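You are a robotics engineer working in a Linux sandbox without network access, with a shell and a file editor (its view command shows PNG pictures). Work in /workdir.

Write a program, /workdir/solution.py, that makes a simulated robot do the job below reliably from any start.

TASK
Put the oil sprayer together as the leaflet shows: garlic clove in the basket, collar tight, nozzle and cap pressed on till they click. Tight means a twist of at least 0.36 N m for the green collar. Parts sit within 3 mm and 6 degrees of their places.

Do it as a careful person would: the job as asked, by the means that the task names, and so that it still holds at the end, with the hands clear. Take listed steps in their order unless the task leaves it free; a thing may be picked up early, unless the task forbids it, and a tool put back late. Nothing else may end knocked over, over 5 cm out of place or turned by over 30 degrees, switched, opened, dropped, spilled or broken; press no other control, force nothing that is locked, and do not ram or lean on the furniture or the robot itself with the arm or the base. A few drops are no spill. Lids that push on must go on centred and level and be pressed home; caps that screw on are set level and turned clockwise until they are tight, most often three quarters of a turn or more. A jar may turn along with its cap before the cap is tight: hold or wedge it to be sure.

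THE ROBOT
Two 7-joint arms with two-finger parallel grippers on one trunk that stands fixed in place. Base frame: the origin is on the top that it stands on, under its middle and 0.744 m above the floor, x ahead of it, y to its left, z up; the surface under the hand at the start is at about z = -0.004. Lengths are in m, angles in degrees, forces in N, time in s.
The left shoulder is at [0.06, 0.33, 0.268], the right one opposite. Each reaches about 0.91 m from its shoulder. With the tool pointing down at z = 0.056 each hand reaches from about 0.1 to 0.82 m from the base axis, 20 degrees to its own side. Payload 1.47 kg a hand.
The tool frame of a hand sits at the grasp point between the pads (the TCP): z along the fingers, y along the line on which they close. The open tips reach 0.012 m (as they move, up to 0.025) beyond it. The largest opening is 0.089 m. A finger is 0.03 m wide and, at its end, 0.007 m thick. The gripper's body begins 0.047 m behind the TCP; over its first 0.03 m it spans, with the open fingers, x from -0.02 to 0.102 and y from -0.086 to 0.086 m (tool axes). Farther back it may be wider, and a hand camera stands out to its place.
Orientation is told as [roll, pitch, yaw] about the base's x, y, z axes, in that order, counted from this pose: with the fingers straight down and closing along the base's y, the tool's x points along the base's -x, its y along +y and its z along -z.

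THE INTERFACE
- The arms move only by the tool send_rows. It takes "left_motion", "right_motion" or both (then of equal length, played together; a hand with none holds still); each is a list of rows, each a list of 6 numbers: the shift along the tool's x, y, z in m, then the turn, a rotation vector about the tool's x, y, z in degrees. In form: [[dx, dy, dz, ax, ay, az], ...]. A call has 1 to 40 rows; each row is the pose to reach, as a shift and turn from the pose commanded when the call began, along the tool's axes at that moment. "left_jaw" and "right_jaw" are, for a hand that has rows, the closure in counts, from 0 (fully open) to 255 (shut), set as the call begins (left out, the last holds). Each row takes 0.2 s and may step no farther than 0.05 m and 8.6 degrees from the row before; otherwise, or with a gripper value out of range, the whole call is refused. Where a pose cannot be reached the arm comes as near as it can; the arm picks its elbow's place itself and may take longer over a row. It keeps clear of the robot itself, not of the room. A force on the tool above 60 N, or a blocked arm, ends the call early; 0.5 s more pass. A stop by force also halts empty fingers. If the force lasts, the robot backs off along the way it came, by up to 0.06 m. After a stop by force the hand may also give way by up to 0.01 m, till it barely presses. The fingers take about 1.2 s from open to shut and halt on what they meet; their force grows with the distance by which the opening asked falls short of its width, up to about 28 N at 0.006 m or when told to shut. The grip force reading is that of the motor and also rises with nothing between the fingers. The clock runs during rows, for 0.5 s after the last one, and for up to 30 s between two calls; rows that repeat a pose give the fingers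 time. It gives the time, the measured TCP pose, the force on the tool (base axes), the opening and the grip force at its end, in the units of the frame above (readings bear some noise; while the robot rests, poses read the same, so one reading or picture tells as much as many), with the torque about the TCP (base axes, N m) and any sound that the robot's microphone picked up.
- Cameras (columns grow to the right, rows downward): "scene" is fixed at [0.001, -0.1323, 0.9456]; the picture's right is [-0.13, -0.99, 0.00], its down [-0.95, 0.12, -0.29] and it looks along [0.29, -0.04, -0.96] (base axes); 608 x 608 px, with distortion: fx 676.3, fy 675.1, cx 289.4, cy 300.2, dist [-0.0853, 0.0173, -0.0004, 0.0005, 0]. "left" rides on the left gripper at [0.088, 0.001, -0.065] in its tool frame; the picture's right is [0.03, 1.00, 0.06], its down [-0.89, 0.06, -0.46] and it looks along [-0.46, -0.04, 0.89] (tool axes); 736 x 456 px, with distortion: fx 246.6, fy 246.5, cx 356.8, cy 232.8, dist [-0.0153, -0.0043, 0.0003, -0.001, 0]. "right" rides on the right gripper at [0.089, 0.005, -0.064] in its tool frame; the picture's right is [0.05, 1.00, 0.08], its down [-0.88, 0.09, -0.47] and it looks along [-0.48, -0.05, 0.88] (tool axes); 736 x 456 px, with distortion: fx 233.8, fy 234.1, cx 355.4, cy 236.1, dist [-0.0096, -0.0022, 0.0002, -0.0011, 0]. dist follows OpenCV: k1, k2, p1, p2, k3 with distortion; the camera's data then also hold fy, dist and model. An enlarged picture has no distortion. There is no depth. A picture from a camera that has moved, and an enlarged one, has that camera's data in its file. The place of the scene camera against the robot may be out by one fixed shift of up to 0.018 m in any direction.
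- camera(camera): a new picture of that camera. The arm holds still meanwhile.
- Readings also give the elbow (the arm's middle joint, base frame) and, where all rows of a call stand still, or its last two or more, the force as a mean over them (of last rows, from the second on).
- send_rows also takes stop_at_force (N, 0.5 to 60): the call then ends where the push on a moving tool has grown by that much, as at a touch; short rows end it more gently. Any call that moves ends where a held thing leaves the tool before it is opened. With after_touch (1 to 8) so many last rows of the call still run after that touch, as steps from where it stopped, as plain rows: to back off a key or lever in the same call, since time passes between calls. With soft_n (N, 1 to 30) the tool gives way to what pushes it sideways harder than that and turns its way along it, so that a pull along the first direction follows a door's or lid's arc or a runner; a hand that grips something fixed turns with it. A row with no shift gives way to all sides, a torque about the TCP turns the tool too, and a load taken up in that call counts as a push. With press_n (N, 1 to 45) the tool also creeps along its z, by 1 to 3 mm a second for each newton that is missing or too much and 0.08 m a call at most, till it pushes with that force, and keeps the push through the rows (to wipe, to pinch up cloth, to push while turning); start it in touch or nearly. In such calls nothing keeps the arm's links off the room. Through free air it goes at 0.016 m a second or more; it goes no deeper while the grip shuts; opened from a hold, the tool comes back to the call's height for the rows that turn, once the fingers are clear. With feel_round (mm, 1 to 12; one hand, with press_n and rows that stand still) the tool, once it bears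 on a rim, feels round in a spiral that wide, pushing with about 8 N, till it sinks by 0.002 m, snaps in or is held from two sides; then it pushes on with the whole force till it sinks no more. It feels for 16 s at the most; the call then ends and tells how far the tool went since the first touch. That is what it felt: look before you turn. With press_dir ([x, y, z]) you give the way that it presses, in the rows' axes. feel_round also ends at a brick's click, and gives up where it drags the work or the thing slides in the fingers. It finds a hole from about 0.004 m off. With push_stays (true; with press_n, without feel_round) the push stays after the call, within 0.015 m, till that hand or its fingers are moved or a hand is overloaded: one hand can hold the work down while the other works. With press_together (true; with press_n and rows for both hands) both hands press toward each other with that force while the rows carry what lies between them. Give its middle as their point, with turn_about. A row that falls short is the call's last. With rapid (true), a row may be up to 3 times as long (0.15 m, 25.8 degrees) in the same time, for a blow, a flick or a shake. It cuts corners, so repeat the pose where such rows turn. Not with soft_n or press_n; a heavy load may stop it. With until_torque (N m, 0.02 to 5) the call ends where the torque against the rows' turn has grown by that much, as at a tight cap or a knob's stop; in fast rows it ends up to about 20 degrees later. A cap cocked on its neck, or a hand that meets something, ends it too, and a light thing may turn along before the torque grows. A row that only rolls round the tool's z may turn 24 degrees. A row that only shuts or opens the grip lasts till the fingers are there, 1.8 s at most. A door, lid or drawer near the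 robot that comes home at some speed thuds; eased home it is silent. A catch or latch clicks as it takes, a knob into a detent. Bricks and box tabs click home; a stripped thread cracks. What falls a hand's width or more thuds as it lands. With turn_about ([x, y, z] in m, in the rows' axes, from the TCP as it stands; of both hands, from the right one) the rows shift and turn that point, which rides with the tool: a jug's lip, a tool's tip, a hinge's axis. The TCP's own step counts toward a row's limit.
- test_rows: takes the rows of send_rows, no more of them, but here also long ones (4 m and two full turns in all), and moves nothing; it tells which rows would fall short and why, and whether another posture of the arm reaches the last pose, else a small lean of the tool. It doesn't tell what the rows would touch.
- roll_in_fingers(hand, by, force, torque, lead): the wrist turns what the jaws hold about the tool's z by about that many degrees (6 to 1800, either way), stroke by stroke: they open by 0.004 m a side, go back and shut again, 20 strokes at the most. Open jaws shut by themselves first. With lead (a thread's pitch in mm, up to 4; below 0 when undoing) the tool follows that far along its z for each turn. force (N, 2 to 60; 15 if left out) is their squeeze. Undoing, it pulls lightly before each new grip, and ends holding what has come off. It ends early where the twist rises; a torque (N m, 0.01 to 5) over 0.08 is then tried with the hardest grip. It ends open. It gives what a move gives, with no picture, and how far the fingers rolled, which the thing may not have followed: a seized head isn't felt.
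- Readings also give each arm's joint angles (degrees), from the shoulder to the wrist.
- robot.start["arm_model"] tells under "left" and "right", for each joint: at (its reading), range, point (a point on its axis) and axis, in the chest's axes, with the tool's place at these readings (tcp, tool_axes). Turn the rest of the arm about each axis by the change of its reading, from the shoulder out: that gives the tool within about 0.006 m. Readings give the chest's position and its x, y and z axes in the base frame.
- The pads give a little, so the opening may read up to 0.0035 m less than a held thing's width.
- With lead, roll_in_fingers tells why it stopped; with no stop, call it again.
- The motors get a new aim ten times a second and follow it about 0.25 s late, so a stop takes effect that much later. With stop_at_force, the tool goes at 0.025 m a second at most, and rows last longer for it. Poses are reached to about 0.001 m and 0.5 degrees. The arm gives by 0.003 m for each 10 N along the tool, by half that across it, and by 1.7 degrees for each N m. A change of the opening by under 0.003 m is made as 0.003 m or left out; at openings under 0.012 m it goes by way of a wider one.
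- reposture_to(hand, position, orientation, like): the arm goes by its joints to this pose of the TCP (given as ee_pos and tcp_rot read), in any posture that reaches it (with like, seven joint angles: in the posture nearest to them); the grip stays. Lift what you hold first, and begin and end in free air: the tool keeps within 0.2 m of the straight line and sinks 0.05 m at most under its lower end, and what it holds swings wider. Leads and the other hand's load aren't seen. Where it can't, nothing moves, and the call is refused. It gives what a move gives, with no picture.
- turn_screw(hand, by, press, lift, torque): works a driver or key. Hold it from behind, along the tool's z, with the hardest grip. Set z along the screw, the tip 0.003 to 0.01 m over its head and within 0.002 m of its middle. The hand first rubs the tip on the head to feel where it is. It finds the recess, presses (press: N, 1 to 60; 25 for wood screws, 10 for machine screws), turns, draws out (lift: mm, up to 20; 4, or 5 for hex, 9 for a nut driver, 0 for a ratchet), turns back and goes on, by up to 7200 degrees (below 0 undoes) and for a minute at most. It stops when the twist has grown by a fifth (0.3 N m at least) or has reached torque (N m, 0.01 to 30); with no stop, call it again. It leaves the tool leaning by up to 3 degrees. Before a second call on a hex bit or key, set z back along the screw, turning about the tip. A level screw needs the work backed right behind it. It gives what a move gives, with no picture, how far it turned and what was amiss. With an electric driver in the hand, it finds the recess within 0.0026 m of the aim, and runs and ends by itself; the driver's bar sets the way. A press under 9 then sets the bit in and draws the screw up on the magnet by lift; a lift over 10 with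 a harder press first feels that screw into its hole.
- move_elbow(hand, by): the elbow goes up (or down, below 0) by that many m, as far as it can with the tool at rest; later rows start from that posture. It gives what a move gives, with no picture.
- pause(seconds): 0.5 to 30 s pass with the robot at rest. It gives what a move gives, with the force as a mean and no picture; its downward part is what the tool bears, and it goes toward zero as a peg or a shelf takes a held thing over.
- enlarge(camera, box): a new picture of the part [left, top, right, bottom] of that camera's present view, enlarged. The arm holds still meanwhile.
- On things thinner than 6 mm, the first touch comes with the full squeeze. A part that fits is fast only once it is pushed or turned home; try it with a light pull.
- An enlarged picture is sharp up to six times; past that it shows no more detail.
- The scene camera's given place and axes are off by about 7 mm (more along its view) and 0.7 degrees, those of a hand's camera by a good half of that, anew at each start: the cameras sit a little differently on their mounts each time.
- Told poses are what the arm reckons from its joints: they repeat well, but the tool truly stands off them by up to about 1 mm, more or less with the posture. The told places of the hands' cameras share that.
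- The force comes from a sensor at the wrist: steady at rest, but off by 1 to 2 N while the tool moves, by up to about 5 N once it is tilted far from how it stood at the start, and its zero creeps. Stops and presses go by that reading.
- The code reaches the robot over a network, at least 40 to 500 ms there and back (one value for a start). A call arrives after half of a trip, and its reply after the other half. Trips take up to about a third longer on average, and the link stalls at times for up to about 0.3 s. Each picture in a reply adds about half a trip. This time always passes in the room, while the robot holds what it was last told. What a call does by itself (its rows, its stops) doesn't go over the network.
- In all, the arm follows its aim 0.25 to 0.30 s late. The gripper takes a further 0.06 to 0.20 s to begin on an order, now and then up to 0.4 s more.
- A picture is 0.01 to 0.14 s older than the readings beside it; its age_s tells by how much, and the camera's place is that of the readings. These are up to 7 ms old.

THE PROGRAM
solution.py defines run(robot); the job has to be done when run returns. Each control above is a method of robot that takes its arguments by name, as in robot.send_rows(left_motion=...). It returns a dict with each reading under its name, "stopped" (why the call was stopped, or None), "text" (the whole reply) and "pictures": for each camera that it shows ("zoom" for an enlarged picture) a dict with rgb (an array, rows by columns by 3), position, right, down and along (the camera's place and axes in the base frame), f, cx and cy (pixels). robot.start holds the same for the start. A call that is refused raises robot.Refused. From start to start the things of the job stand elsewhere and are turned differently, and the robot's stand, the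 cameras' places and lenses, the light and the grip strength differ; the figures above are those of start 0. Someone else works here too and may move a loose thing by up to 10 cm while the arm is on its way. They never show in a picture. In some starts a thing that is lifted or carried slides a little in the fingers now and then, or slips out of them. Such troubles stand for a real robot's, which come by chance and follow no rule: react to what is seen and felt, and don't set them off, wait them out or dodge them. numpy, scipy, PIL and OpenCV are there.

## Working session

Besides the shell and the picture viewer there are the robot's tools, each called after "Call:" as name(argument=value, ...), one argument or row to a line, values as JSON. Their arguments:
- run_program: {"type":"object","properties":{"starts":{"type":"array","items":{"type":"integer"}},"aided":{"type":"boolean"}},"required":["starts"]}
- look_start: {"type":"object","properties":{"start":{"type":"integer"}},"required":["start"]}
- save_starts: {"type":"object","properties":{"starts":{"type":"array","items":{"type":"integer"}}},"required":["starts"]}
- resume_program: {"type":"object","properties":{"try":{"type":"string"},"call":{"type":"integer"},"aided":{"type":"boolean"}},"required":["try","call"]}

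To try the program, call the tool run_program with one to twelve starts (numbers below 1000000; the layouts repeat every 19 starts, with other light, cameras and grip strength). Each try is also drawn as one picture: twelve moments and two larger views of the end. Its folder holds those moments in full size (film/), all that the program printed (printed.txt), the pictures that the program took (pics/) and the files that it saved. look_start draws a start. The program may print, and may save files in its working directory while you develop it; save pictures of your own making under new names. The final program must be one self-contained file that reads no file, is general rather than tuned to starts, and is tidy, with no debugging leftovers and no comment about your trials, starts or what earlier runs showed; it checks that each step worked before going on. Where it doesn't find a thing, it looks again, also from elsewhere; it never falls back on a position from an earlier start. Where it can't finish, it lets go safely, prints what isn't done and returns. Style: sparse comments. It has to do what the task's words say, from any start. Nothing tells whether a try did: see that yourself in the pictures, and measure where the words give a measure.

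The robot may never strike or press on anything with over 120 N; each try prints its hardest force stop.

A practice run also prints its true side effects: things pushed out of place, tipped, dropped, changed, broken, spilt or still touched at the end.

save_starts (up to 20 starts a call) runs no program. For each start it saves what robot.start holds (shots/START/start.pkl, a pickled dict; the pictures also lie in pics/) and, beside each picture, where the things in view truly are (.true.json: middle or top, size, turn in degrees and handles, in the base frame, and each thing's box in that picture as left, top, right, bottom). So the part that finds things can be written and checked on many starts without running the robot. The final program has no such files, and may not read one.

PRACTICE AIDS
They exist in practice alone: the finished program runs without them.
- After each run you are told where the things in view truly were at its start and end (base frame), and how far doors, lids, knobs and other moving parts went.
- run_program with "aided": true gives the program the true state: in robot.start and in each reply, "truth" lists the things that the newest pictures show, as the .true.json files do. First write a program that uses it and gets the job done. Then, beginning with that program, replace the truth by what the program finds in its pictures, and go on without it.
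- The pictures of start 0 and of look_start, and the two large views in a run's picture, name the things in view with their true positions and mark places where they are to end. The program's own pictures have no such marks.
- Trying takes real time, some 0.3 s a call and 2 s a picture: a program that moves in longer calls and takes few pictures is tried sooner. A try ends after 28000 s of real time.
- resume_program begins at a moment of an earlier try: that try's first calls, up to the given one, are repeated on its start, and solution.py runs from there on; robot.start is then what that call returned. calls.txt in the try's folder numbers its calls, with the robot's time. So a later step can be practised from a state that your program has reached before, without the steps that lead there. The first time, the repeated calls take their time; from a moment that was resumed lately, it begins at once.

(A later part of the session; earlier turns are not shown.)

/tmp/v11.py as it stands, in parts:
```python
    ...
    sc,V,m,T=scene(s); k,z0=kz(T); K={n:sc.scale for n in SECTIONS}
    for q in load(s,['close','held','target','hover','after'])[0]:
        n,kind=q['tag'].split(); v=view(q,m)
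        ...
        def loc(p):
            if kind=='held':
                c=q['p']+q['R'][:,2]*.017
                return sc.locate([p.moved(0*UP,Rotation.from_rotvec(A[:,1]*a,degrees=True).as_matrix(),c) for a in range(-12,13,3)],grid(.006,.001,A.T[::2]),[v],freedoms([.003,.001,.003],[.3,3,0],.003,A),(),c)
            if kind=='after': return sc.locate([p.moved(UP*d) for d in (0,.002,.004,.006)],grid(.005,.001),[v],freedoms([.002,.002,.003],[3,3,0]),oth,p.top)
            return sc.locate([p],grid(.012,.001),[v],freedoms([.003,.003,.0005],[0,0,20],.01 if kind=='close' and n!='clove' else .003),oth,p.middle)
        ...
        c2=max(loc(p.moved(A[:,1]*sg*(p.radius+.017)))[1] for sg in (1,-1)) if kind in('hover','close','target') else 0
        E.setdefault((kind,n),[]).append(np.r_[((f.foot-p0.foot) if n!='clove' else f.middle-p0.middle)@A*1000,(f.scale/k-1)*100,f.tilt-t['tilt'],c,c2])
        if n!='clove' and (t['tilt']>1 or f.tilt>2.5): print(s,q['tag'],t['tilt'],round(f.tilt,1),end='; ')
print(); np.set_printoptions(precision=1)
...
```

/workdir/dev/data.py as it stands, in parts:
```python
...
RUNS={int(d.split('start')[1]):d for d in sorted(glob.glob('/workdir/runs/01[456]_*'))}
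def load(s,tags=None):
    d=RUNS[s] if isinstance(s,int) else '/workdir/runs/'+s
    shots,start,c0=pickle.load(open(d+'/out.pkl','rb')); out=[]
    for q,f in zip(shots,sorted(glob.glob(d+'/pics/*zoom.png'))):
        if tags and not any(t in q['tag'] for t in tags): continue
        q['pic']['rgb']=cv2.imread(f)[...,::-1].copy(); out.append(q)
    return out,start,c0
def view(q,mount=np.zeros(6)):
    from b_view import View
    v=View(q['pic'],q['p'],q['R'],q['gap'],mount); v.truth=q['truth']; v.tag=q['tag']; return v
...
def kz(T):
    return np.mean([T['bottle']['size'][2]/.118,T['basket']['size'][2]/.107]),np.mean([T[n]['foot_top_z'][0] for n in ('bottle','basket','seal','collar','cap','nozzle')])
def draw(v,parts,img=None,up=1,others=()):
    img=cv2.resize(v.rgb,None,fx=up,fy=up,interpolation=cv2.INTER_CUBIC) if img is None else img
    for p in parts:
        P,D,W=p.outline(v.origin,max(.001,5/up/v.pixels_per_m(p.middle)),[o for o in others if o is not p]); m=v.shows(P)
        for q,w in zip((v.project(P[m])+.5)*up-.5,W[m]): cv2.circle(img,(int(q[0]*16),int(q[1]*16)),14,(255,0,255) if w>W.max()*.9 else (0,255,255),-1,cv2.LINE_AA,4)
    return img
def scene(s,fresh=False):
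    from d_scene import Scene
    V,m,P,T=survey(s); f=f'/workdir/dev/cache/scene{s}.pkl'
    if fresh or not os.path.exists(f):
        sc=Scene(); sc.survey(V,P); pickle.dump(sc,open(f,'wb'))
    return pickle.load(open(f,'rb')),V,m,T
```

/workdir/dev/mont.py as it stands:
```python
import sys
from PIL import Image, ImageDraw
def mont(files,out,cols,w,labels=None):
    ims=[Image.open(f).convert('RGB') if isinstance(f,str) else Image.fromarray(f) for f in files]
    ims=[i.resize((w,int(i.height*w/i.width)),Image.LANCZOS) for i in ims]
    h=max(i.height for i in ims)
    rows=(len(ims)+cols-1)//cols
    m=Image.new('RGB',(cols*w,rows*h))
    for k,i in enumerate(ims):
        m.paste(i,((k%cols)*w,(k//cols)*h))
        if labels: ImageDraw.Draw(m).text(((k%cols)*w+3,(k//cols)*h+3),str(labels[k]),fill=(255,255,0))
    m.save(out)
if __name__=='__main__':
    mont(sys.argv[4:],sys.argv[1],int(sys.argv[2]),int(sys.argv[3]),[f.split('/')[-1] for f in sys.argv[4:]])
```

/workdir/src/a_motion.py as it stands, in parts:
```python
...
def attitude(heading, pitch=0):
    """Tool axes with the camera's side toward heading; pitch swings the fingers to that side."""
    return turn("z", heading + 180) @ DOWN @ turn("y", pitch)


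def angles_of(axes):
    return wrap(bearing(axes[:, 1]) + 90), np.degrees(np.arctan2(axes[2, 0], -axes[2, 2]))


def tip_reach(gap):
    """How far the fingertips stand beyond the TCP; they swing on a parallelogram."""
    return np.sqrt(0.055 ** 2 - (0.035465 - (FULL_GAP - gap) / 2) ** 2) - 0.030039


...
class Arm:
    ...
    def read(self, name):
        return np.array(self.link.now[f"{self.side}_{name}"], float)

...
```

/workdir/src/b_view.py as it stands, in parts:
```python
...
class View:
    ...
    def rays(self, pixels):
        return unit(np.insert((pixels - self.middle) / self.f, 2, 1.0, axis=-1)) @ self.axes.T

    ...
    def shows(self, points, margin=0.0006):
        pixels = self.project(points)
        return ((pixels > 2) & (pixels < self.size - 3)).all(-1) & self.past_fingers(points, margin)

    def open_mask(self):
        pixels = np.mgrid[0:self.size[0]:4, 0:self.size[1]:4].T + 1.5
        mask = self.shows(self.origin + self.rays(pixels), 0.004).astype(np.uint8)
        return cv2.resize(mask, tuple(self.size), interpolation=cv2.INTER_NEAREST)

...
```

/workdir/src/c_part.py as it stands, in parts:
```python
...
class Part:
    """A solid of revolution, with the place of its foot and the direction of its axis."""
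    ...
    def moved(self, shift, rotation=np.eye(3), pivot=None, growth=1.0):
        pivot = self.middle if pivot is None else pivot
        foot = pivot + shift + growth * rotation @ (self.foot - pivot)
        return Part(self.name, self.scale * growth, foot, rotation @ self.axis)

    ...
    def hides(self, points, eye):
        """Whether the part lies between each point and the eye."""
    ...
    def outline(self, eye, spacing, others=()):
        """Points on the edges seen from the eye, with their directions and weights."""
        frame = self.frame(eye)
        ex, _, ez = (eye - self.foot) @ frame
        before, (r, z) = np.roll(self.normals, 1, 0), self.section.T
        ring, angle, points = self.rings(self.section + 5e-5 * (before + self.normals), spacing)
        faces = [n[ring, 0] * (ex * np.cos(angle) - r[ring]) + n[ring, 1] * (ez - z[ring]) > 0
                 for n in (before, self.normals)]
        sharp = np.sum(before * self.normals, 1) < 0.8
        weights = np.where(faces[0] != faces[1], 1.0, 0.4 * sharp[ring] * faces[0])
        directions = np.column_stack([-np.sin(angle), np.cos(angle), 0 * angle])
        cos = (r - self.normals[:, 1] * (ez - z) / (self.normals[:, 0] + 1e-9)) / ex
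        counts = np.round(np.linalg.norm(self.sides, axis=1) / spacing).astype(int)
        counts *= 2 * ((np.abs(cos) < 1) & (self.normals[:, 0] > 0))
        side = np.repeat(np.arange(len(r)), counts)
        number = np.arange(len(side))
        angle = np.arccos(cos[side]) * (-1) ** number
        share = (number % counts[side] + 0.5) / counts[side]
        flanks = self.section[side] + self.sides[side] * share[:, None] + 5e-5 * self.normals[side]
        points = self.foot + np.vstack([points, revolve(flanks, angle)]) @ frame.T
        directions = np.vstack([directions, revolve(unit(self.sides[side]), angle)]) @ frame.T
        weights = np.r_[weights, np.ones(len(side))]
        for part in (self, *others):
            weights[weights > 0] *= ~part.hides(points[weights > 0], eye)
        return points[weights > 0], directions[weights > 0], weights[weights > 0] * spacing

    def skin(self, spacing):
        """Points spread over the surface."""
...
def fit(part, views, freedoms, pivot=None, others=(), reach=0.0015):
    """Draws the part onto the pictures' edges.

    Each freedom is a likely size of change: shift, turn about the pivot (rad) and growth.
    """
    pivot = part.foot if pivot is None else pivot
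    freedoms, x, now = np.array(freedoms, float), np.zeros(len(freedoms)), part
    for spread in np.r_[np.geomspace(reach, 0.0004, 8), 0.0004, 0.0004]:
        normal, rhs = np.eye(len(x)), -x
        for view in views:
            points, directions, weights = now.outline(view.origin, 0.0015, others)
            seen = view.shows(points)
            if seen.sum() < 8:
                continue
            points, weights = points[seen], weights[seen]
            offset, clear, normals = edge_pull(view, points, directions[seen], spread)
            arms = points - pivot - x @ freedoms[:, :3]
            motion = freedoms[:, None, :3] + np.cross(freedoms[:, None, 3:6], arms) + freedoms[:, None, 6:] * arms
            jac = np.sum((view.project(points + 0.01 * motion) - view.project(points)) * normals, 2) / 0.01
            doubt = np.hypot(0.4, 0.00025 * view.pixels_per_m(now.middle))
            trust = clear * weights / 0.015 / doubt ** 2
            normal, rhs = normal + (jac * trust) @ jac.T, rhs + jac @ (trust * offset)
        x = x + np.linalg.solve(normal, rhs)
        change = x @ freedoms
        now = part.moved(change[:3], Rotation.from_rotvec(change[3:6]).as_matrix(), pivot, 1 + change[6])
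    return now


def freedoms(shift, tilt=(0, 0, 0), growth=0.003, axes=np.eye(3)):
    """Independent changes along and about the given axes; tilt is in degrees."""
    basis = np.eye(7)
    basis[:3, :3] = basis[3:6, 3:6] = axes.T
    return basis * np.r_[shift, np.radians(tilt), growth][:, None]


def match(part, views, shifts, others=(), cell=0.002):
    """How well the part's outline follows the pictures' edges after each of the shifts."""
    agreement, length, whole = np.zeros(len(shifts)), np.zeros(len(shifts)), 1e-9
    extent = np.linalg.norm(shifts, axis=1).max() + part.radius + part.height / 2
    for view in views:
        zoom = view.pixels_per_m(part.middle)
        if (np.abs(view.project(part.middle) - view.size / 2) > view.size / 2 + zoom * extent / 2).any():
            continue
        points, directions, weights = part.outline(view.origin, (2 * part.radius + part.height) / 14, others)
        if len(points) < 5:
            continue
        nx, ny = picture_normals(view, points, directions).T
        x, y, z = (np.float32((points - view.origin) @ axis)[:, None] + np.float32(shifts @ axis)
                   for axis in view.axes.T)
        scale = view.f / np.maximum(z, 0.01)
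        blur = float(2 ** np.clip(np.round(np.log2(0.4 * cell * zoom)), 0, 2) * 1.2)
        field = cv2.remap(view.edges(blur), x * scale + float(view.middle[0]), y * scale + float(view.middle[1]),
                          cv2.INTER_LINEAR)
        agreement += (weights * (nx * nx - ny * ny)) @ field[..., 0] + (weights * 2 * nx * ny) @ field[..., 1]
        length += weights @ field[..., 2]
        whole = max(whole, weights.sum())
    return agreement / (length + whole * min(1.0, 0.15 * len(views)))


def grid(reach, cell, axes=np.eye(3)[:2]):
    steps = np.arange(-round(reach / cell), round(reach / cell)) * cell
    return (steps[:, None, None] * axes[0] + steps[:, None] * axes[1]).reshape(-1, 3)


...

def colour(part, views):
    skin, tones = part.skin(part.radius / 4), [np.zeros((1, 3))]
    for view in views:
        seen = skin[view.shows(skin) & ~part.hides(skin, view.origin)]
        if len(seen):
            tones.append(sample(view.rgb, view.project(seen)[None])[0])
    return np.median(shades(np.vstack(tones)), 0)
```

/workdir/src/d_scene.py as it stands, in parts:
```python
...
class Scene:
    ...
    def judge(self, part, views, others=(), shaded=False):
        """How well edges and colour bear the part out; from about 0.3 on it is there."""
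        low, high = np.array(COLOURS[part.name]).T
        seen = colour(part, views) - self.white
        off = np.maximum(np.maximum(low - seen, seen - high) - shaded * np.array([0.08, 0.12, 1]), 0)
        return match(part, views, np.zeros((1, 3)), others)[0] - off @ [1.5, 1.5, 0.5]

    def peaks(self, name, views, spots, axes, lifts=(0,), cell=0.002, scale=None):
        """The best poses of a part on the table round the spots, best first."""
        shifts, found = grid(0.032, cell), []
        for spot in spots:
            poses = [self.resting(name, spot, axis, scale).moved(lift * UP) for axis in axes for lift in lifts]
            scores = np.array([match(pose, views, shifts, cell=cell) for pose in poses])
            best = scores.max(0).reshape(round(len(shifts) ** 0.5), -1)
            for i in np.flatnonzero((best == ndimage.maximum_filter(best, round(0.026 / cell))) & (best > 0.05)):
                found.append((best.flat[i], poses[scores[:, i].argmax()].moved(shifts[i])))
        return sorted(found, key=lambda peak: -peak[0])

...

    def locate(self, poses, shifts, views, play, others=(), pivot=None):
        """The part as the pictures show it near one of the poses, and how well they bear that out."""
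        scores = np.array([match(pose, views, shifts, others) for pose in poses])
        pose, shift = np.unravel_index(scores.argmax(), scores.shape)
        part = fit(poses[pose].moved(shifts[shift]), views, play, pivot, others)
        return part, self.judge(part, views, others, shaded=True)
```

```bash
cd /workdir && python - <<'E'
s=open('src/c_part.py').read()
s=s.replace('def colour(part, views):','def colour(part, views, others=()):').replace('''        seen = skin[view.shows(skin) & ~part.hides(skin, view.origin)]
''','''        seen = skin[view.shows(skin)]
        for other in (part, *others):
            seen = seen[~other.hides(seen, view.origin)]
''')
open('src/c_part.py','w').write(s)
s=open('src/d_scene.py').read()
s=s.replace('colour(part, views) -','colour(part, views, others) -')
open('src/d_scene.py','w').write(s)
E
cat > /tmp/v12.py <<'E'
import sys,time; sys.path.insert(0,'/workdir/dev')
from data import *
from d_scene import *
ims=[];L=[]
for s,n in ((7,'basket'),(16,'basket'),(17,'pump'),(22,'nozzle'),(12,'seal'),(15,'seal'),(17,'clove'),(10,'clove')):
    sc,V,m,T=scene(s); k,z0=kz(T); q=load(s,[n+' held'])[0][0]; v=view(q,m); t=v.truth[n]; A=attitude(angles_of(q['R'])[0])
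    p=Part(n,sc.scale,axis=UP if n!='clove' else A[:,0]); p=p.moved(t['centre']-p.middle); c=q['p']+q['R'][:,2]*.017
    f,sco=sc.locate([p.moved(0*UP,Rotation.from_rotvec(A[:,1]*a,degrees=True).as_matrix(),c) for a in range(-12,13,3)],grid(.006,.001,A.T[::2]),[v],freedoms([.003,.001,.003],[.3,3,0],.003,A),(),c)
    v.rgb=(255*(v.rgb/255)**.6).astype(np.uint8); ims.append(draw(v,[f])[:,130:605]); L.append('%d %s %.1f %.2f %s'%(s,n,f.tilt,sco,((f.middle-p.middle)@A*1000).round(1)))
mont(ims,'/tmp/c.png',4,475,L)
E
python /tmp/v12.py
```

```text
(no output)
```

View /tmp/c.png

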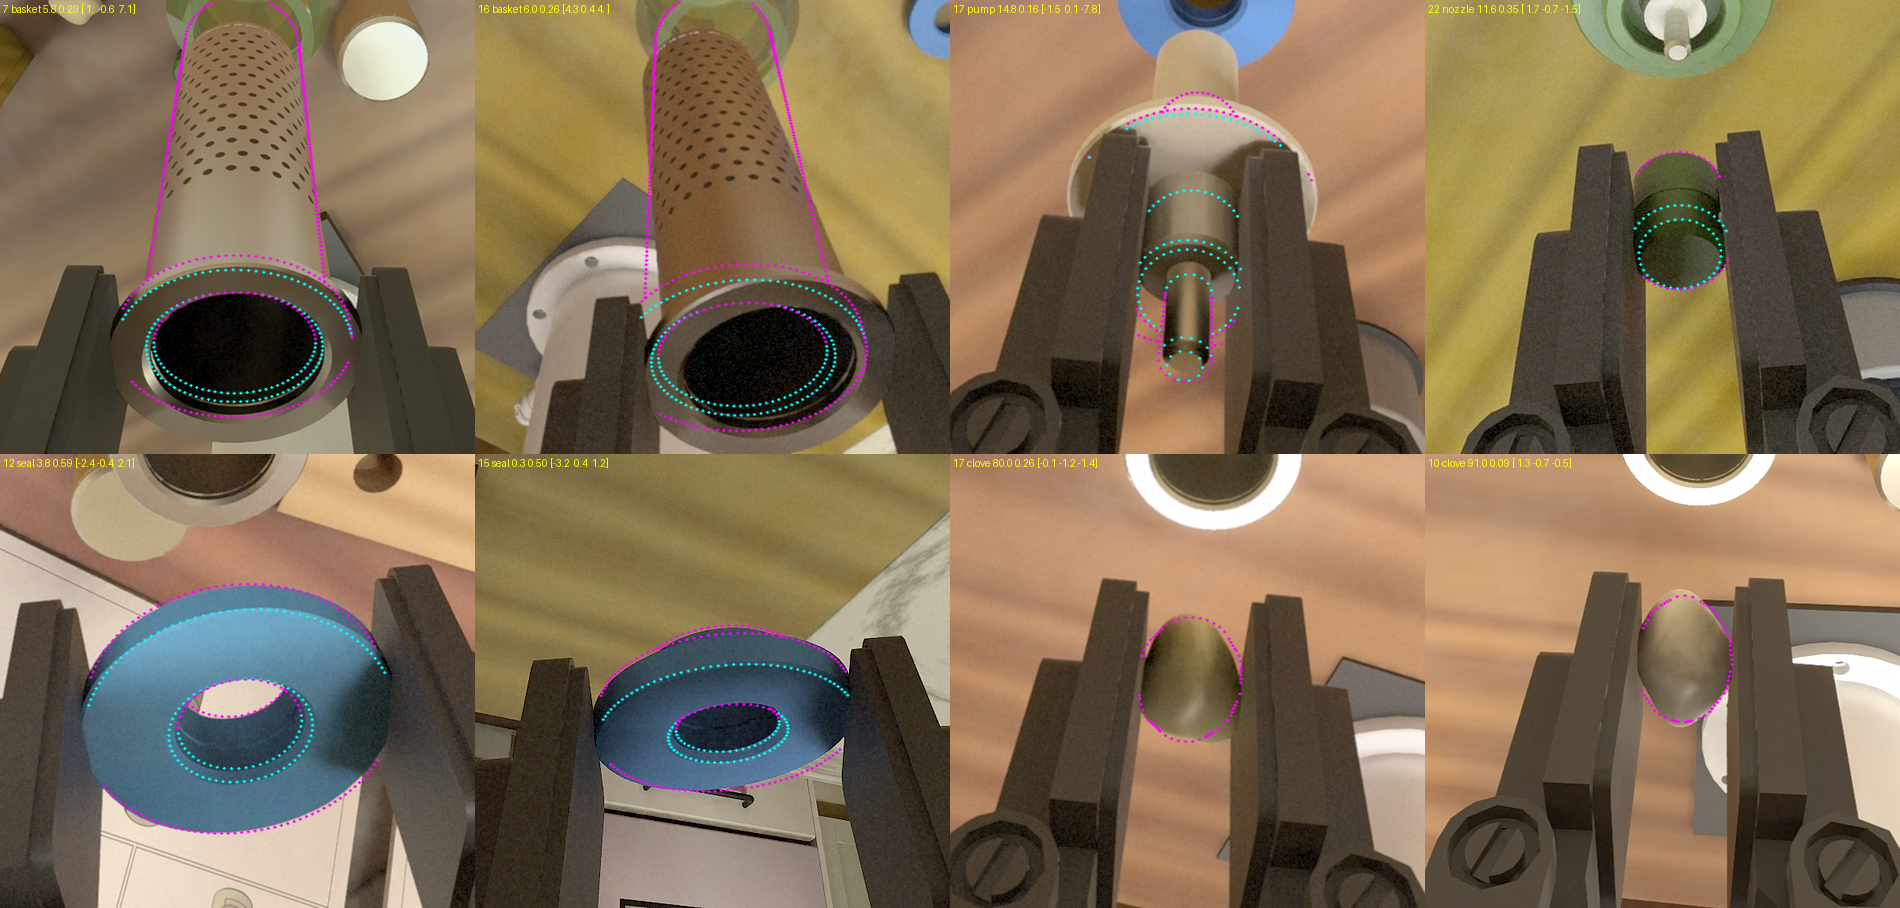

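```bash
cd /workdir && python - <<'E'
s=open('src/d_scene.py').read()
a=s.index('    def locate(')
s=s[:a]+'''    def locate(self, poses, shifts, views, play, others=(), pivot=None):
        """The part as the pictures show it near one of the poses, and how well they bear that out."""
        scores = np.array([match(pose, views, shifts, others, cell=0.003) for pose in poses])
        starts = [poses[i].moved(shifts[scores[i].argmax()]) for i in np.argsort(-scores.max(1))[:8]]
        parts = [fit(start, views, play, pivot, others) for start in poses[:1] + starts]
        return max(((part, self.judge(part, views, others, shaded=True)) for part in parts), key=lambda p: p[1])

    def locate_held(self, part, view):
        position, axes, gap = view.hand
        pivot = position + axes[:, 2] * (tip_reach(gap) - 0.006)
        poses = [part.moved(0, Rotation.from_rotvec(axes @ [roll, pitch, 0], degrees=True).as_matrix(), pivot)
                 for roll in (0, -4, 4) for pitch in (0, -3, 3, -7, 7, -12, 12)]
        shifts = np.vstack([grid(0.007, 0.001, axes.T[::2]) + y * axes[:, 1] for y in (-0.0015, 0, 0.0015)])
        return self.locate(poses, shifts, [view], freedoms([0.002] * 3, [2, 2, 2], 0.002, axes), pivot=pivot)
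'''
open('src/d_scene.py','w').write(s)
s=open('src/b_view.py').read()
s=s.replace('self.rays(pixels), 0.004)','self.rays(pixels), 0.0025)')
open('src/b_view.py','w').write(s)
s=open('/tmp/v11.py').read()
a=s.index("                c=q['p']+"); b=s.index("            if kind=='after'")
s=s[:a]+"                return sc.locate_held(p,v)\n"+s[b:]
s=s.replace("['close','held','target','hover','after']","['close','held']").replace("round(f.tilt,1),","round(f.tilt,1),(f.axis@A*57.3)[:2].round(1),")
s=s.replace("((f.foot-p0.foot) if n!='clove' else f.middle-p0.middle)","(f.middle-p0.middle)")
open('/tmp/v11b.py','w').write(s)
E
time python /tmp/v11b.py
```

```text
2 pump held 0 4.0 [-4.   0.6]; 2 nozzle held 0 3.1 [1.8 2.4]; 7 basket held 2 1.6 [0.2 1.6]; 10 seal held 2 3.1 [ 2.7 -1.6]; 11 seal held 1 3.3 [3.3 0.4]; 11 pump held 1 3.9 [-3.8 -0.7]; 11 nozzle held 0 4.5 [ 2.6 -3.6]; 12 seal held 3 4.4 [3.5 2.5]; 15 seal held 3 3.4 [0.6 3.4]; 16 basket held 4 4.3 [2.3 3.6]; 
close basket   [ 0.3  0.  -0.2 -0.2  0. ] [0.5 0.5 0.5 0.4 0. ] true 0.50..0.67 false 0.28
close cap      [ 0.3 -0.1 -0.2 -0.5  0. ] [0.7 0.3 0.3 0.5 0. ] true 0.48..0.60 false 0.23
close clove    [-0.3 -0.4 -0.1 -0.6 90. ] [0.9 0.5 0.4 0.5 0. ] true 0.26..0.60 false 0.38
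close collar   [ 0.2 -0.2 -0.2 -0.7  0. ] [0.3 0.5 0.4 0.4 0. ] true 0.50..0.56 false 0.02
close nozzle   [ 0.1 -0.  -0.1 -0.9  0. ] [0.4 0.3 0.3 0.5 0. ] true 0.58..0.68 false 0.23
close pump     [-0.  -0.2 -0.3 -0.4  0. ] [0.5 0.4 0.4 0.5 0. ] true 0.42..0.51 false 0.14
close seal     [ 0.  -0.2 -0.1 -0.7  0. ] [0.8 0.4 0.5 0.5 0. ] true 0.61..0.72 false -0.10
held basket    [-0.1 -0.2 -0.1 -0.2  0.1] [0.5 0.3 0.9 0.4 0.4] true 0.34..0.63 false 0.00
held cap       [ 0.2 -0.4 -0.1 -0.4  0.2] [0.4 0.2 0.3 0.5 0.4] true 0.42..0.55 false 0.00
held clove     [-4.8  1.   2.  -0.6 86.2] [17.   7.   8.1  0.5  5.9] true 0.18..0.53 false 0.00
held collar    [-0.2 -0.2  0.1 -0.7  0.3] [0.6 0.3 0.4 0.4 0.3] true 0.41..0.52 false 0.00
held nozzle    [-0.7 -0.3  0.3 -0.9  2.1] [0.5 0.4 0.7 0.5 1.3] true 0.43..0.53 false 0.00
held pump      [-1.  -0.1  0.  -0.4  0.9] [2.  0.4 2.8 0.5 1.1] true 0.26..0.47 false 0.00
held seal      [-2.3 -0.   2.  -0.6  1.1] [0.9 0.4 0.9 0.5 0.8] true 0.55..0.63 false 0.00
real	0m56.441s
user	0m54.969s
sys	0m1.358s
```

```bash
cd /workdir && cat > /tmp/v13.py <<'E'
import sys,time; sys.path.insert(0,'/workdir/dev')
from data import *
from d_scene import *
np.set_printoptions(precision=1)
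G={};ims=[]
for s in sorted(RUNS):
    sc,V,m,T=scene(s); k,z0=kz(T); o=''
    for q in load(s,['held'])[0]:
        n=q['tag'].split()[0]; v=view(q,m); t=v.truth[n]; A=attitude(angles_of(q['R'])[0]); G.setdefault(n,[]).append(q['gap']/k*1000)
        if n not in('pump','seal','clove'): continue
        p=Part(n,k*.994,axis=UP if n!='clove' else A[:,0]); p=p.moved(t['centre']-p.middle)
        f,c=sc.locate_held(p,v); e=(f.middle-p.middle)@A*1000
        o+=' %s p%.0f %s %.2f'%(n,angles_of(q['R'])[1],e,c)
        if n=='pump' and c<.33: v.rgb=(255*(v.rgb/255)**.6).astype(np.uint8); ims.append(draw(v,[f])[:,130:605])
    print(s,o)
for n,g in G.items(): print(n,np.min(g).round(1),np.mean(g).round(1),np.max(g).round(1))
if ims: mont(ims,'/tmp/c.png',4,475)
E
python /tmp/v13.py
```

```text
1  clove p0 [-3.9 -0.1  3.7] 0.47 seal p-0 [-2.5 -0.   3.3] 0.57 pump p0 [-5.3 -0.3  4.3] 0.33
2  clove p-15 [-0.8 -0.6  0.1] 0.33 seal p-0 [-0.5 -0.   0.8] 0.61 pump p-0 [-5.2  0.5  5. ] 0.33
3 
4  clove p0 [-3.6 -1.4  1. ] 0.24 seal p-0 [-1.3 -0.2  1.5] 0.62 pump p-0 [-0.8 -0.9  0.1] 0.40
5 
6  clove p0 [-1.1  1.2  5.4] 0.35 seal p0 [-3.   0.7  1.7] 0.59 pump p0 [-1.1 -0.1  0.4] 0.38
7  clove p-0 [-1.   0.3  0.4] 0.24
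8  clove p-0 [ 4.1 -1.5 -4. ] 0.55 seal p0 [-2.2 -0.9  2.4] 0.62 pump p-0 [-2.1 -0.7  1.5] 0.31
9  clove p-15 [-1.6 -0.5  0. ] 0.49 seal p-0 [-1.8 -0.6  0.8] 0.57 pump p-0 [-2.1  0.2  1.3] 0.31
10  clove p0 [-1.5 -0.8  2.6] 0.27 seal p-0 [-2.3  0.7  3.3] 0.55 pump p0 [ 1.1 -0.4 -1.5] 0.34
11  clove p-0 [-6.1 -1.1  5.9] 0.50 seal p-0 [-1.9 -0.   2.5] 0.59 pump p0 [-5.   0.4  4.3] 0.36
12  clove p-0 [-1.3 -1.7 -0.1] 0.32 seal p0 [-1.6 -0.5  1.5] 0.62 pump p-0 [-0.9 -0.1  0.3] 0.42
13  clove p-0 [ 3.6 -0.8 -3.5] 0.49 seal p-0 [-1.9 -0.1  1.8] 0.62 pump p-0 [-2.   0.5  1.6] 0.26
14  clove p0 [ 1.1 -0.4 -2.6] 0.33 seal p-0 [-1.7 -0.1 -0.1] 0.56 pump p0 [-1.2  0.4  0.8] 0.38
15  clove p0 [ 2.6 -1.4 -2.9] 0.55 seal p-15 [-5.2  0.1  2.3] 0.59 pump p-0 [ 0.5 -0.  -0.6] 0.40
16  clove p15 [-76.9  29.5  34. ] 0.21
17  clove p0 [-2.3 -1.6  0.8] 0.46 seal p0 [-2.4  0.1  1.6] 0.59 pump p-0 [-0.4 -0.5 -0. ] 0.33
18  clove p-0 [-2.4 -0.   1.7] 0.38 seal p-0 [-2.9 -0.1  2.6] 0.61 pump p0 [-0.8 -0.5  1. ] 0.42
19  clove p0 [-3.4 -0.5 -1.2] 0.28
22  clove p-0 [3.4 1.  1.5] 0.44 seal p-0 [-2.1  0.4  2.5] 0.62 pump p0 [ 0.6  0.4 -1.4] 0.47
basket 39.3 40.3 41.0
clove 15.9 16.3 16.6
seal 38.9 40.0 41.0
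pump 14.7 14.8 15.0
collar 51.3 51.8 52.0
nozzle 15.6 15.7 16.1
cap 41.3 41.7 41.9
```

```bash
cd /workdir && cat > /tmp/s2.py <<'E'
import glob,re,numpy as np
D={}
for d in sorted(glob.glob('runs/01[456]_*')):
    R={}
    for l in open(d+'/printed.txt'):
        m=re.match(r'(\w+) (grip|lift|over) [\d.]* ?\[(.*?)\] ?(\d*)',l)
        if m: R.setdefault(m[1],{})[m[2]]=(np.array(m[3].split(),float),m[4])
    for n,r in R.items():
        if 'over' in r:
            e=r['over'][0]-r['grip'][0]; D.setdefault(n,[]).append(np.r_[e,r['grip'][0][:2]])
            if np.abs(e).max()>1.6 or (n!='clove' and int(r['over'][1])>1): print(d[5:],n,*[(k,v[0].tolist(),v[1]) for k,v in r.items()])
for n,x in D.items(): print(n,np.median(x,0).round(1),np.std(x,0).round(1))
E
python /tmp/s2.py; grep "'basket'" runs/016_start16/log.txt | cut -c1-200 | sed 's/q\[[^]]*\]//' | grep send_rows | head -12
```

```text
015_start7 basket ('grip', [0.4, -0.2, 69.1], '') ('lift', [0.4, -0.2, 69.0], '1') ('over', [0.7, -0.6, 69.5], '2')
015_start8 collar ('grip', [0.3, 0.6, 13.6], '') ('lift', [0.4, 0.6, 15.6], '1') ('over', [0.7, 0.4, 15.9], '1')
016_start10 seal ('grip', [-0.3, -0.2, 18.9], '') ('lift', [0.0, -0.2, 18.4], '1') ('over', [-0.1, 0.0, 18.9], '2')
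016_start12 seal ('grip', [-0.3, -0.4, 22.3], '') ('lift', [-0.5, 0.2, 22.3], '0') ('over', [-0.5, 0.5, 15.8], '3')
016_start15 seal ('grip', [-0.1, 0.2, 26.2], '') ('lift', [0.4, -0.2, 27.0], '3') ('over', [0.6, -0.0, 27.5], '3')
016_start16 basket ('grip', [-0.1, -0.7, 69.4], '') ('lift', [0.0, -0.7, 69.3], '1') ('over', [1.3, -3.9, 71.3], '4')
016_start16 clove ('grip', [-0.6, -0.2, 24.7], '') ('lift', [-45.4, 0.4, 199.3], '0') ('over', [30.4, -136.1, 405.8], '0')
016_start18 seal ('grip', [0.3, 0.0, 21.7], '') ('lift', [-0.3, -0.2, 20.9], '0') ('over', [0.1, -0.2, 16.9], '1')
016_start18 pump ('grip', [-0.1, -0.1, 34.0], '') ('lift', [-0.2, 0.5, 34.1], '0') ('over', [-0.0, 0.2, 37.9], '0')
016_start9 pump ('grip', [0.3, -0.1, 34.0], '') ('lift', [1.0, -0.4, 33.7], '0') ('over', [1.0, -0.6, 37.1], '1')
basket [-0.   0.   0.1 -0.2  0. ] [0.6 0.8 0.6 0.6 0.5]
clove [ 0.  -0.2  0.1 -0.2  0.2] [ 7.1 31.1 87.3  0.6  0.5]
seal [-0.1  0.  -0.1 -0.3 -0.2] [0.6 0.6 2.  0.5 0.4]
pump [ 0.1  0.   0.2  0.1 -0.1] [0.4 0.5 1.3 0.6 0.3]
collar [ 0.2 -0.1 -0.2  0.   0.2] [0.5 0.5 0.8 0.6 0.4]
nozzle [ 0.  -0.2  0.   0.   0.2] [0.7 0.3 0.2 0.3 0.3]
cap [ 0.   0.6  0.2 -0.4  0. ] [0.3 0.7 0.3 0.6 0.3]
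26 (2.0) send_rows 37.4 r [341.1 -328.8 329.8] [-0.1 0.1 90.0] F[0.0 0.3 0.4] T[-0.06 -0.03 0.01] g88.9    ('basket', [0.263, -0.125, 0.054], 88.0, 0)
28 (4.7) send_rows 44.0 r [262.2 -124.9 224.7] [-0.2 0.0 -135.0] F[0.0 0.2 0.5] T[-0.04 -0.01 0.01] g56.9    ('basket', [0.263, -0.125, 0.054], 88.0, 0)
31 (1.1) send_rows 45.7 r [262.4 -125.1 151.6] [-0.2 0.0 -135.1] F[-0.1 0.1 0.4] T[-0.03 -0.02 0.02] g56.9    ('basket', [0.263, -0.125, 0.054], 88.0, 0)
33 (1.3) send_rows 47.6 r [263.4 -125.2 123.2] [0.2 -0.1 -135.2] F[0.1 0.3 0.4] T[-0.05 0.01 0.02] g56.9    ('basket', [0.263, -0.125, 0.054], 88.0, 0)
34 (2.3) send_rows 49.5 r [263.4 -125.1 123.4] [0.3 -0.1 -134.8] F[0.1 0.1 0.4] T[0.00 0.00 0.02] g40.7    ('basket', [0.263, -0.125, 0.054], 88.0, 1)
35 (2.6) send_rows 51.2 r [263.4 -125.1 268.3] [0.3 -0.2 -134.8] F[0.4 0.3 0.2] T[-0.04 0.05 0.01] g40.7    ('basket', [0.263, -0.125, 0.199], 88.0, 1)
36 (1.9) send_rows 52.6 r [271.2 -215.7 268.3] [-0.2 -0.2 -134.8] F[0.3 0.1 -0.4] T[-0.02 0.04 0.01] g40.3    ('basket', [0.269, -0.212, 0.197], 90.0, 4)
39 (1.0) send_rows 53.7 r [273.0 -218.4 250.0] [-0.2 0.4 -135.3] F[0.0 0.1 0.5] T[-0.02 -0.01 0.01] g40.3    ('basket', [0.271, -0.214, 0.179], 89.0, 5)
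40 (1.0) send_rows 54.5 r [273.0 -218.7 250.7] [0.3 -0.1 -135.3] F[0.1 0.2 -0.2] T[-0.03 0.00 0.01] g40.3    ('basket', [0.271, -0.215, 0.18], 89.0, 4)
41 (1.7) send_rows 55.4 r [272.1 -218.7 250.0] [-0.2 -0.2 -134.5] F[0.2 0.3 -0.1] T[-0.05 0.02 0.00] g40.3    ('basket', [0.27, -0.215, 0.179], 90.0, 4)
42 (2.6) send_rows 56.7 r [273.1 -218.9 244.1] [-0.2 -0.2 -134.6] F[-0.2 0.2 0.0] T[-0.03 -0.04 0.00] g40.3  row 3 (right hand): touch  ('basket', [0.271, -0.215, 0.173], 90.
43 (1.7) send_rows 57.9 r [273.0 -218.9 244.0] [-0.2 -0.2 -134.6] F[-0.2 0.1 0.3] T[-0.02 -0.03 0.00] g57.2    ('basket', [0.275, -0.284, 0.091], -141.0, 166)
```

```bash
cd /workdir && python - <<'E'
s=open('src/d_scene.py').read()
a=s.index('    def locate_held(')
s=s[:a]+'''    def locate_held(self, part, view):
        """A held part may have tipped between the pads, or slid, mostly along the fingers."""
        position, axes, gap = view.hand
        pivot = position + axes[:, 2] * (tip_reach(gap) - 0.006)
        poses = [part.moved(0, Rotation.from_rotvec(axes @ [roll, pitch, 0], degrees=True).as_matrix(), pivot)
                 for roll in (0, -4, 4) for pitch in (0, -3, 3, -7, 7, -12, 12)]
        shifts = np.mgrid[0:1, -4:5, -9:10].reshape(3, -1).T * 0.001 @ axes.T
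        play = freedoms([0.0005, 0.002, 0.002], [2, 2, 2], 0.02 if part.name in ("seal", "clove") else 0.003, axes)
        return self.locate(poses, shifts, [view], play, pivot=pivot)
'''
open('src/d_scene.py','w').write(s)
s=open('/tmp/v11b.py').read()
s=s.replace("return sc.locate_held(p,v)","return sc.locate_held(p.moved(UP*np.random.uniform(-.005,.005)),v)").replace("        if q['tag']=='clove after': continue","        if (s,q['tag'])==(16,'clove held'): continue")
open('/tmp/v11b.py','w').write(s)
E
time python /tmp/v11b.py | grep -v ^close
```

```text
2 pump held 0 2.6 [-1.5  2.1]; 2 nozzle held 0 6.2 [5.6 2.7]; 7 basket held 2 2.1 [1.5 1.5]; 9 pump held 1 4.2 [-1.  -4.1]; 10 seal held 2 2.6 [ 2.  -1.6]; 11 nozzle held 0 4.5 [ 2.7 -3.7]; 12 seal held 3 3.3 [2.7 1.8]; 15 seal held 3 3.4 [-0.1  3.4]; 15 pump held 1 2.7 [-2.   1.8]; 16 basket held 4 4.5 [0.  4.5]; 18 nozzle held 0 2.7 [0.5 2.6]; 22 pump held 1 2.6 [-2.5  0.6]; 
held basket    [-0.2 -0.2 -0.1 -0.2  0.1] [0.4 0.3 0.6 0.4 0.4] true 0.30..0.64 false 0.00
held cap       [ 0.1 -0.4 -0.  -0.3  0.2] [0.4 0.2 0.4 0.4 0.4] true 0.42..0.54 false 0.00
held clove     [-0.2 -0.2 -0.3 -0.6 85.1] [0.4 2.  3.  0.7 6. ] true 0.16..0.54 false 0.00
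held collar    [-0.1 -0.2  0.  -0.7  0.3] [0.4 0.3 0.3 0.4 0.3] true 0.41..0.52 false 0.00
held nozzle    [-0.1 -0.3 -0.2 -0.9  2.4] [0.2 0.4 0.6 0.5 1.9] true 0.41..0.53 false 0.00
held pump      [-0.  -0.1 -1.3 -0.5  0.8] [0.5 0.7 1.5 0.4 1. ] true 0.27..0.48 false 0.00
held seal      [-0.1 -0.   0.1 -1.9  0.5] [0.2 0.4 0.8 0.5 0.5] true 0.55..0.62 false 0.00
real	0m51.453s
user	0m51.152s
sys	0m0.507s
```

```bash
cd /workdir && cat > /tmp/v12.py <<'E'
import sys,time; sys.path.insert(0,'/workdir/dev')
from data import *
from d_scene import *
ims=[];L=[]
for s,n in ((2,'pump'),(9,'pump'),(13,'pump'),(11,'nozzle')):
    sc,V,m,T=scene(s); k,z0=kz(T); q=load(s,[n+' held'])[0][0]; v=view(q,m); t=v.truth[n]; A=attitude(angles_of(q['R'])[0])
    p=Part(n,k*.995); p=p.moved(t['centre']-p.middle)
    f,sco=sc.locate_held(p,v)
    v.rgb=(255*(v.rgb/255)**.6).astype(np.uint8); ims.append(draw(v,[f])[:,130:605]); L.append('%d %s %.1f %.2f %s'%(s,n,f.tilt,sco,((f.middle-p.middle)@A*1000).round(1)))
mont(ims,'/tmp/c.png',4,475,L)
E
python /tmp/v12.py
```

```text
(no output)
```

View /tmp/c.png

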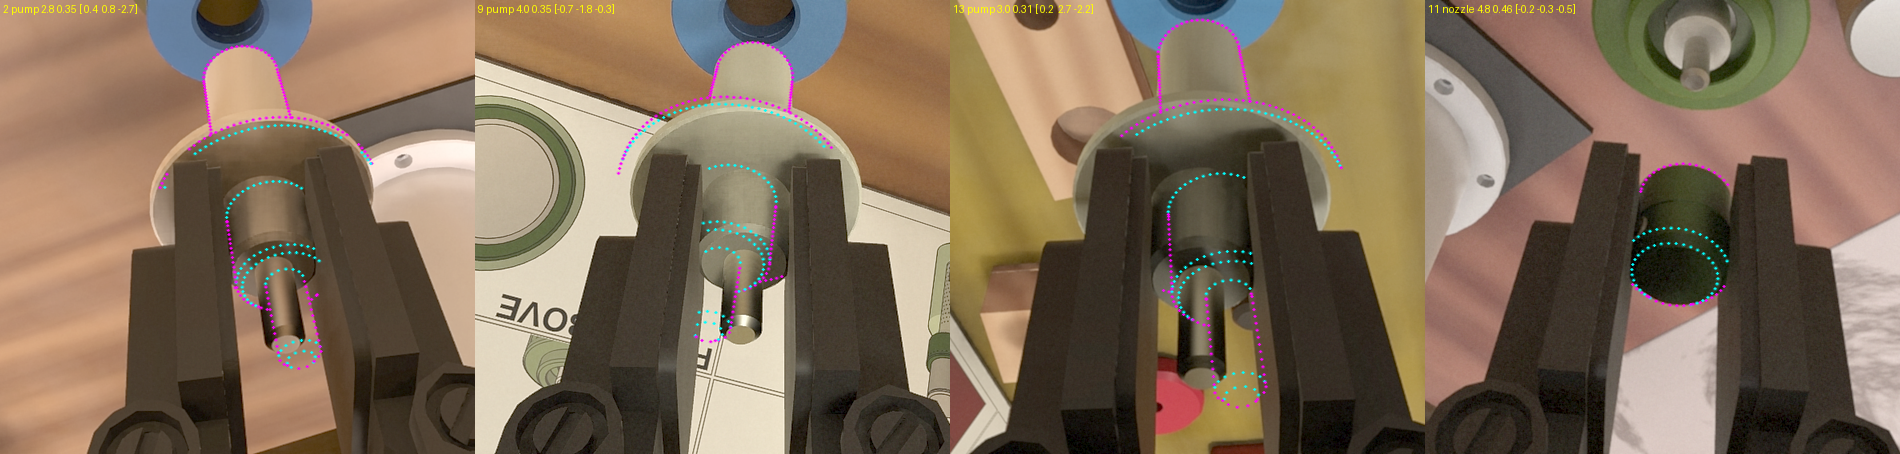

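```bash
cd /workdir && python - <<'E'
s=open('src/c_part.py').read()
s=s.replace('''        weights = np.r_[weights, np.ones(len(side))]
''','''        sight = points - eye
        apparent = np.linalg.norm(np.cross(directions, sight), axis=1) / np.sum(sight ** 2, 1)
        weights = np.r_[weights, np.ones(len(side))] * apparent * np.linalg.norm(self.middle - eye)
''')
s=s.replace('def match(part, views, shifts, others=(), cell=0.002):','def match(part, views, shifts, others=(), cell=0.002, spacing=0.0015):').replace('part.outline(view.origin, (2 * part.radius + part.height) / 14, others)','part.outline(view.origin, spacing, others)')
s=s.replace('seen = view.shows(points)\n','seen = view.shows(points, 0.001)\n')
open('src/c_part.py','w').write(s)
s=open('src/d_scene.py').read()
s=s.replace('''            scores = np.array([match(pose, views, shifts, cell=cell) for pose in poses])''','''            spacing = (2 * poses[0].radius + poses[0].height) / 14
            scores = np.array([match(pose, views, shifts, (), cell, spacing) for pose in poses])''')
a=s.index('    def locate(')
s=s[:a]+'''    def locate(self, poses, shifts, views, play, others=(), pivot=None):
        """The part as the pictures show it near the poses, of which the first is the likeliest, and its score."""
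        scores = np.array([match(pose, views, shifts, others) for pose in poses])
        starts = [poses[i].moved(shifts[scores[i].argmax()]) for i in np.argsort(-scores.max(1))[:6]]
        parts = [fit(start, views, play, pivot, others) for start in poses[:1] + starts]
        scores = np.array([self.judge(part, views, others, shaded=True) for part in parts])
        best = np.argmax(scores - [0.3 * np.linalg.norm(part.axis - poses[0].axis) for part in parts])
        return parts[best], scores[best]

    def locate_held(self, part, view):
        """A held part may have slid along the fingers or tipped; one held by a thin rim also sideways."""
        position, axes, gap = view.hand
        pivot = position + axes[:, 2] * (tip_reach(gap) - 0.006)
        thin, soft = part.name in ("basket", "seal"), part.name in ("clove", "seal")
        poses = [part.moved(0, Rotation.from_rotvec(axes @ [roll, pitch, 0], degrees=True).as_matrix(), pivot)
                 for roll in ((0, -4, 4) if thin else (0,)) for pitch in (0, -2, 2, -5, 5, -9, 9, -14, 14)]
        sideways = 4 if thin else 1
        shifts = np.mgrid[0:1, -sideways:sideways + 1, -9:10].reshape(3, -1).T * 0.001 @ axes.T
        play = freedoms([0.0005, 0.001, 0.002], [2 if thin else 0.3, 2, 0.3], 0.02 if soft else 0.003, axes)
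        return self.locate(poses, shifts, [view], play, pivot=pivot)
'''
open('src/d_scene.py','w').write(s)
E
sed -i "s/\['close','held'\]/['close','held','hover','target']/" /tmp/v11b.py; export OMP_NUM_THREADS=1 OPENBLAS_NUM_THREADS=1; time python /tmp/v11b.py
```

```text
7 basket held 2 1.7 [0.3 1.6]; 10 seal held 2 1.2 [ 1.1 -0.5]; 12 seal held 3 3.6 [2.7 2.4]; 15 seal held 3 3.4 [0.  3.4]; 16 basket held 4 4.5 [0.1 4.5]; 
close basket   [ 0.3  0.  -0.2 -0.2  0. ] [0.5 0.5 0.5 0.4 0. ] true 0.50..0.63 false 0.21
close cap      [ 0.3 -0.1 -0.2 -0.5  0. ] [0.7 0.3 0.3 0.5 0. ] true 0.47..0.61 false 0.20
close clove    [-0.3 -0.4 -0.1 -0.6 90. ] [0.9 0.5 0.4 0.5 0. ] true 0.23..0.60 false 0.26
close collar   [ 0.2 -0.2 -0.2 -0.7  0. ] [0.3 0.5 0.4 0.4 0. ] true 0.51..0.56 false 0.02
close nozzle   [ 0.2 -0.  -0.1 -0.9  0. ] [0.4 0.3 0.3 0.5 0. ] true 0.60..0.69 false 0.22
close pump     [-0.  -0.2 -0.3 -0.4  0. ] [0.5 0.4 0.4 0.5 0. ] true 0.50..0.56 false 0.12
close seal     [ 0.  -0.2 -0.1 -0.7  0. ] [0.8 0.4 0.5 0.5 0. ] true 0.63..0.75 false -0.09
held basket    [-0.2 -0.2 -0.1 -0.2  0. ] [0.2 0.3 0.6 0.4 0.4] true 0.42..0.60 false 0.00
held cap       [ 0.1 -0.4 -0.  -0.3  0.1] [0.4 0.2 0.2 0.4 0.4] true 0.44..0.57 false 0.00
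held clove     [ 0.1 -0.5  0.3 -0.8 88. ] [0.4 0.6 3.4 0.7 4.3] true 0.12..0.50 false 0.00
held collar    [-0.1 -0.2  0.1 -0.7  0.1] [0.3 0.3 0.3 0.4 0.4] true 0.44..0.53 false 0.00
held nozzle    [-0.1 -0.1 -0.2 -0.9  0.9] [0.1 0.3 0.6 0.5 0.7] true 0.40..0.54 false 0.00
held pump      [-0.4 -0.1 -0.  -0.5 -0.3] [0.2 0.4 0.5 0.4 0.4] true 0.32..0.48 false 0.00
held seal      [-0.2 -0.1  0.1 -1.7  0.2] [0.1 0.4 0.7 0.6 0.5] true 0.55..0.62 false 0.00
hover basket   [ 0.3 -0.  -0.3 -0.4  0. ] [0.5 0.6 0.6 0.4 0. ] true 0.57..0.69 false 0.22
hover cap      [ 0.3 -0.2 -0.1 -0.7  0. ] [0.6 0.3 0.3 0.5 0. ] true 0.39..0.60 false 0.14
hover clove    [-0.2 -0.2 -0.1 -0.6 90. ] [0.9 0.6 0.4 0.5 0. ] true 0.38..0.56 false 0.30
hover collar   [ 0.2 -0.3 -0.2 -0.8  0. ] [0.4 0.5 0.5 0.4 0. ] true 0.50..0.59 false -0.00
hover nozzle   [ 0.2 -0.1 -0.1 -0.6  0. ] [0.4 0.4 0.3 0.6 0. ] true 0.47..0.61 false 0.11
hover pump     [ 0.2 -0.2 -0.4 -0.5  0. ] [0.4 0.5 0.4 0.5 0. ] true 0.54..0.63 false 0.18
hover seal     [-0.1 -0.3 -0.  -0.7  0. ] [0.8 0.5 0.5 0.5 0. ] true 0.63..0.74 false -0.16
target basket  [ 0.4 -0.3 -0.5 -0.   0. ] [0.5 0.4 0.5 0.4 0. ] true 0.48..0.75 false 0.29
target bottle  [ 0.3 -0.3 -0.2 -0.5  0. ] [0.6 0.4 0.5 0.4 0. ] true 0.47..0.64 false 0.18
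target collar  [ 0.2 -0.5 -0.1 -0.7  0. ] [0.4 0.4 0.3 0.4 0. ] true 0.41..0.50 false 0.07
target pump    [ 0.3 -0.2 -0.3 -0.4  0. ] [0.5 0.4 0.4 0.5 0. ] true 0.42..0.59 false 0.14
target seal    [ 0.6 -0.3 -0.3 -0.6  0. ] [0.5 0.4 0.5 0.5 0. ] true 0.66..0.72 false -0.05
real	1m41.213s
user	1m39.534s
sys	0m2.320s
```

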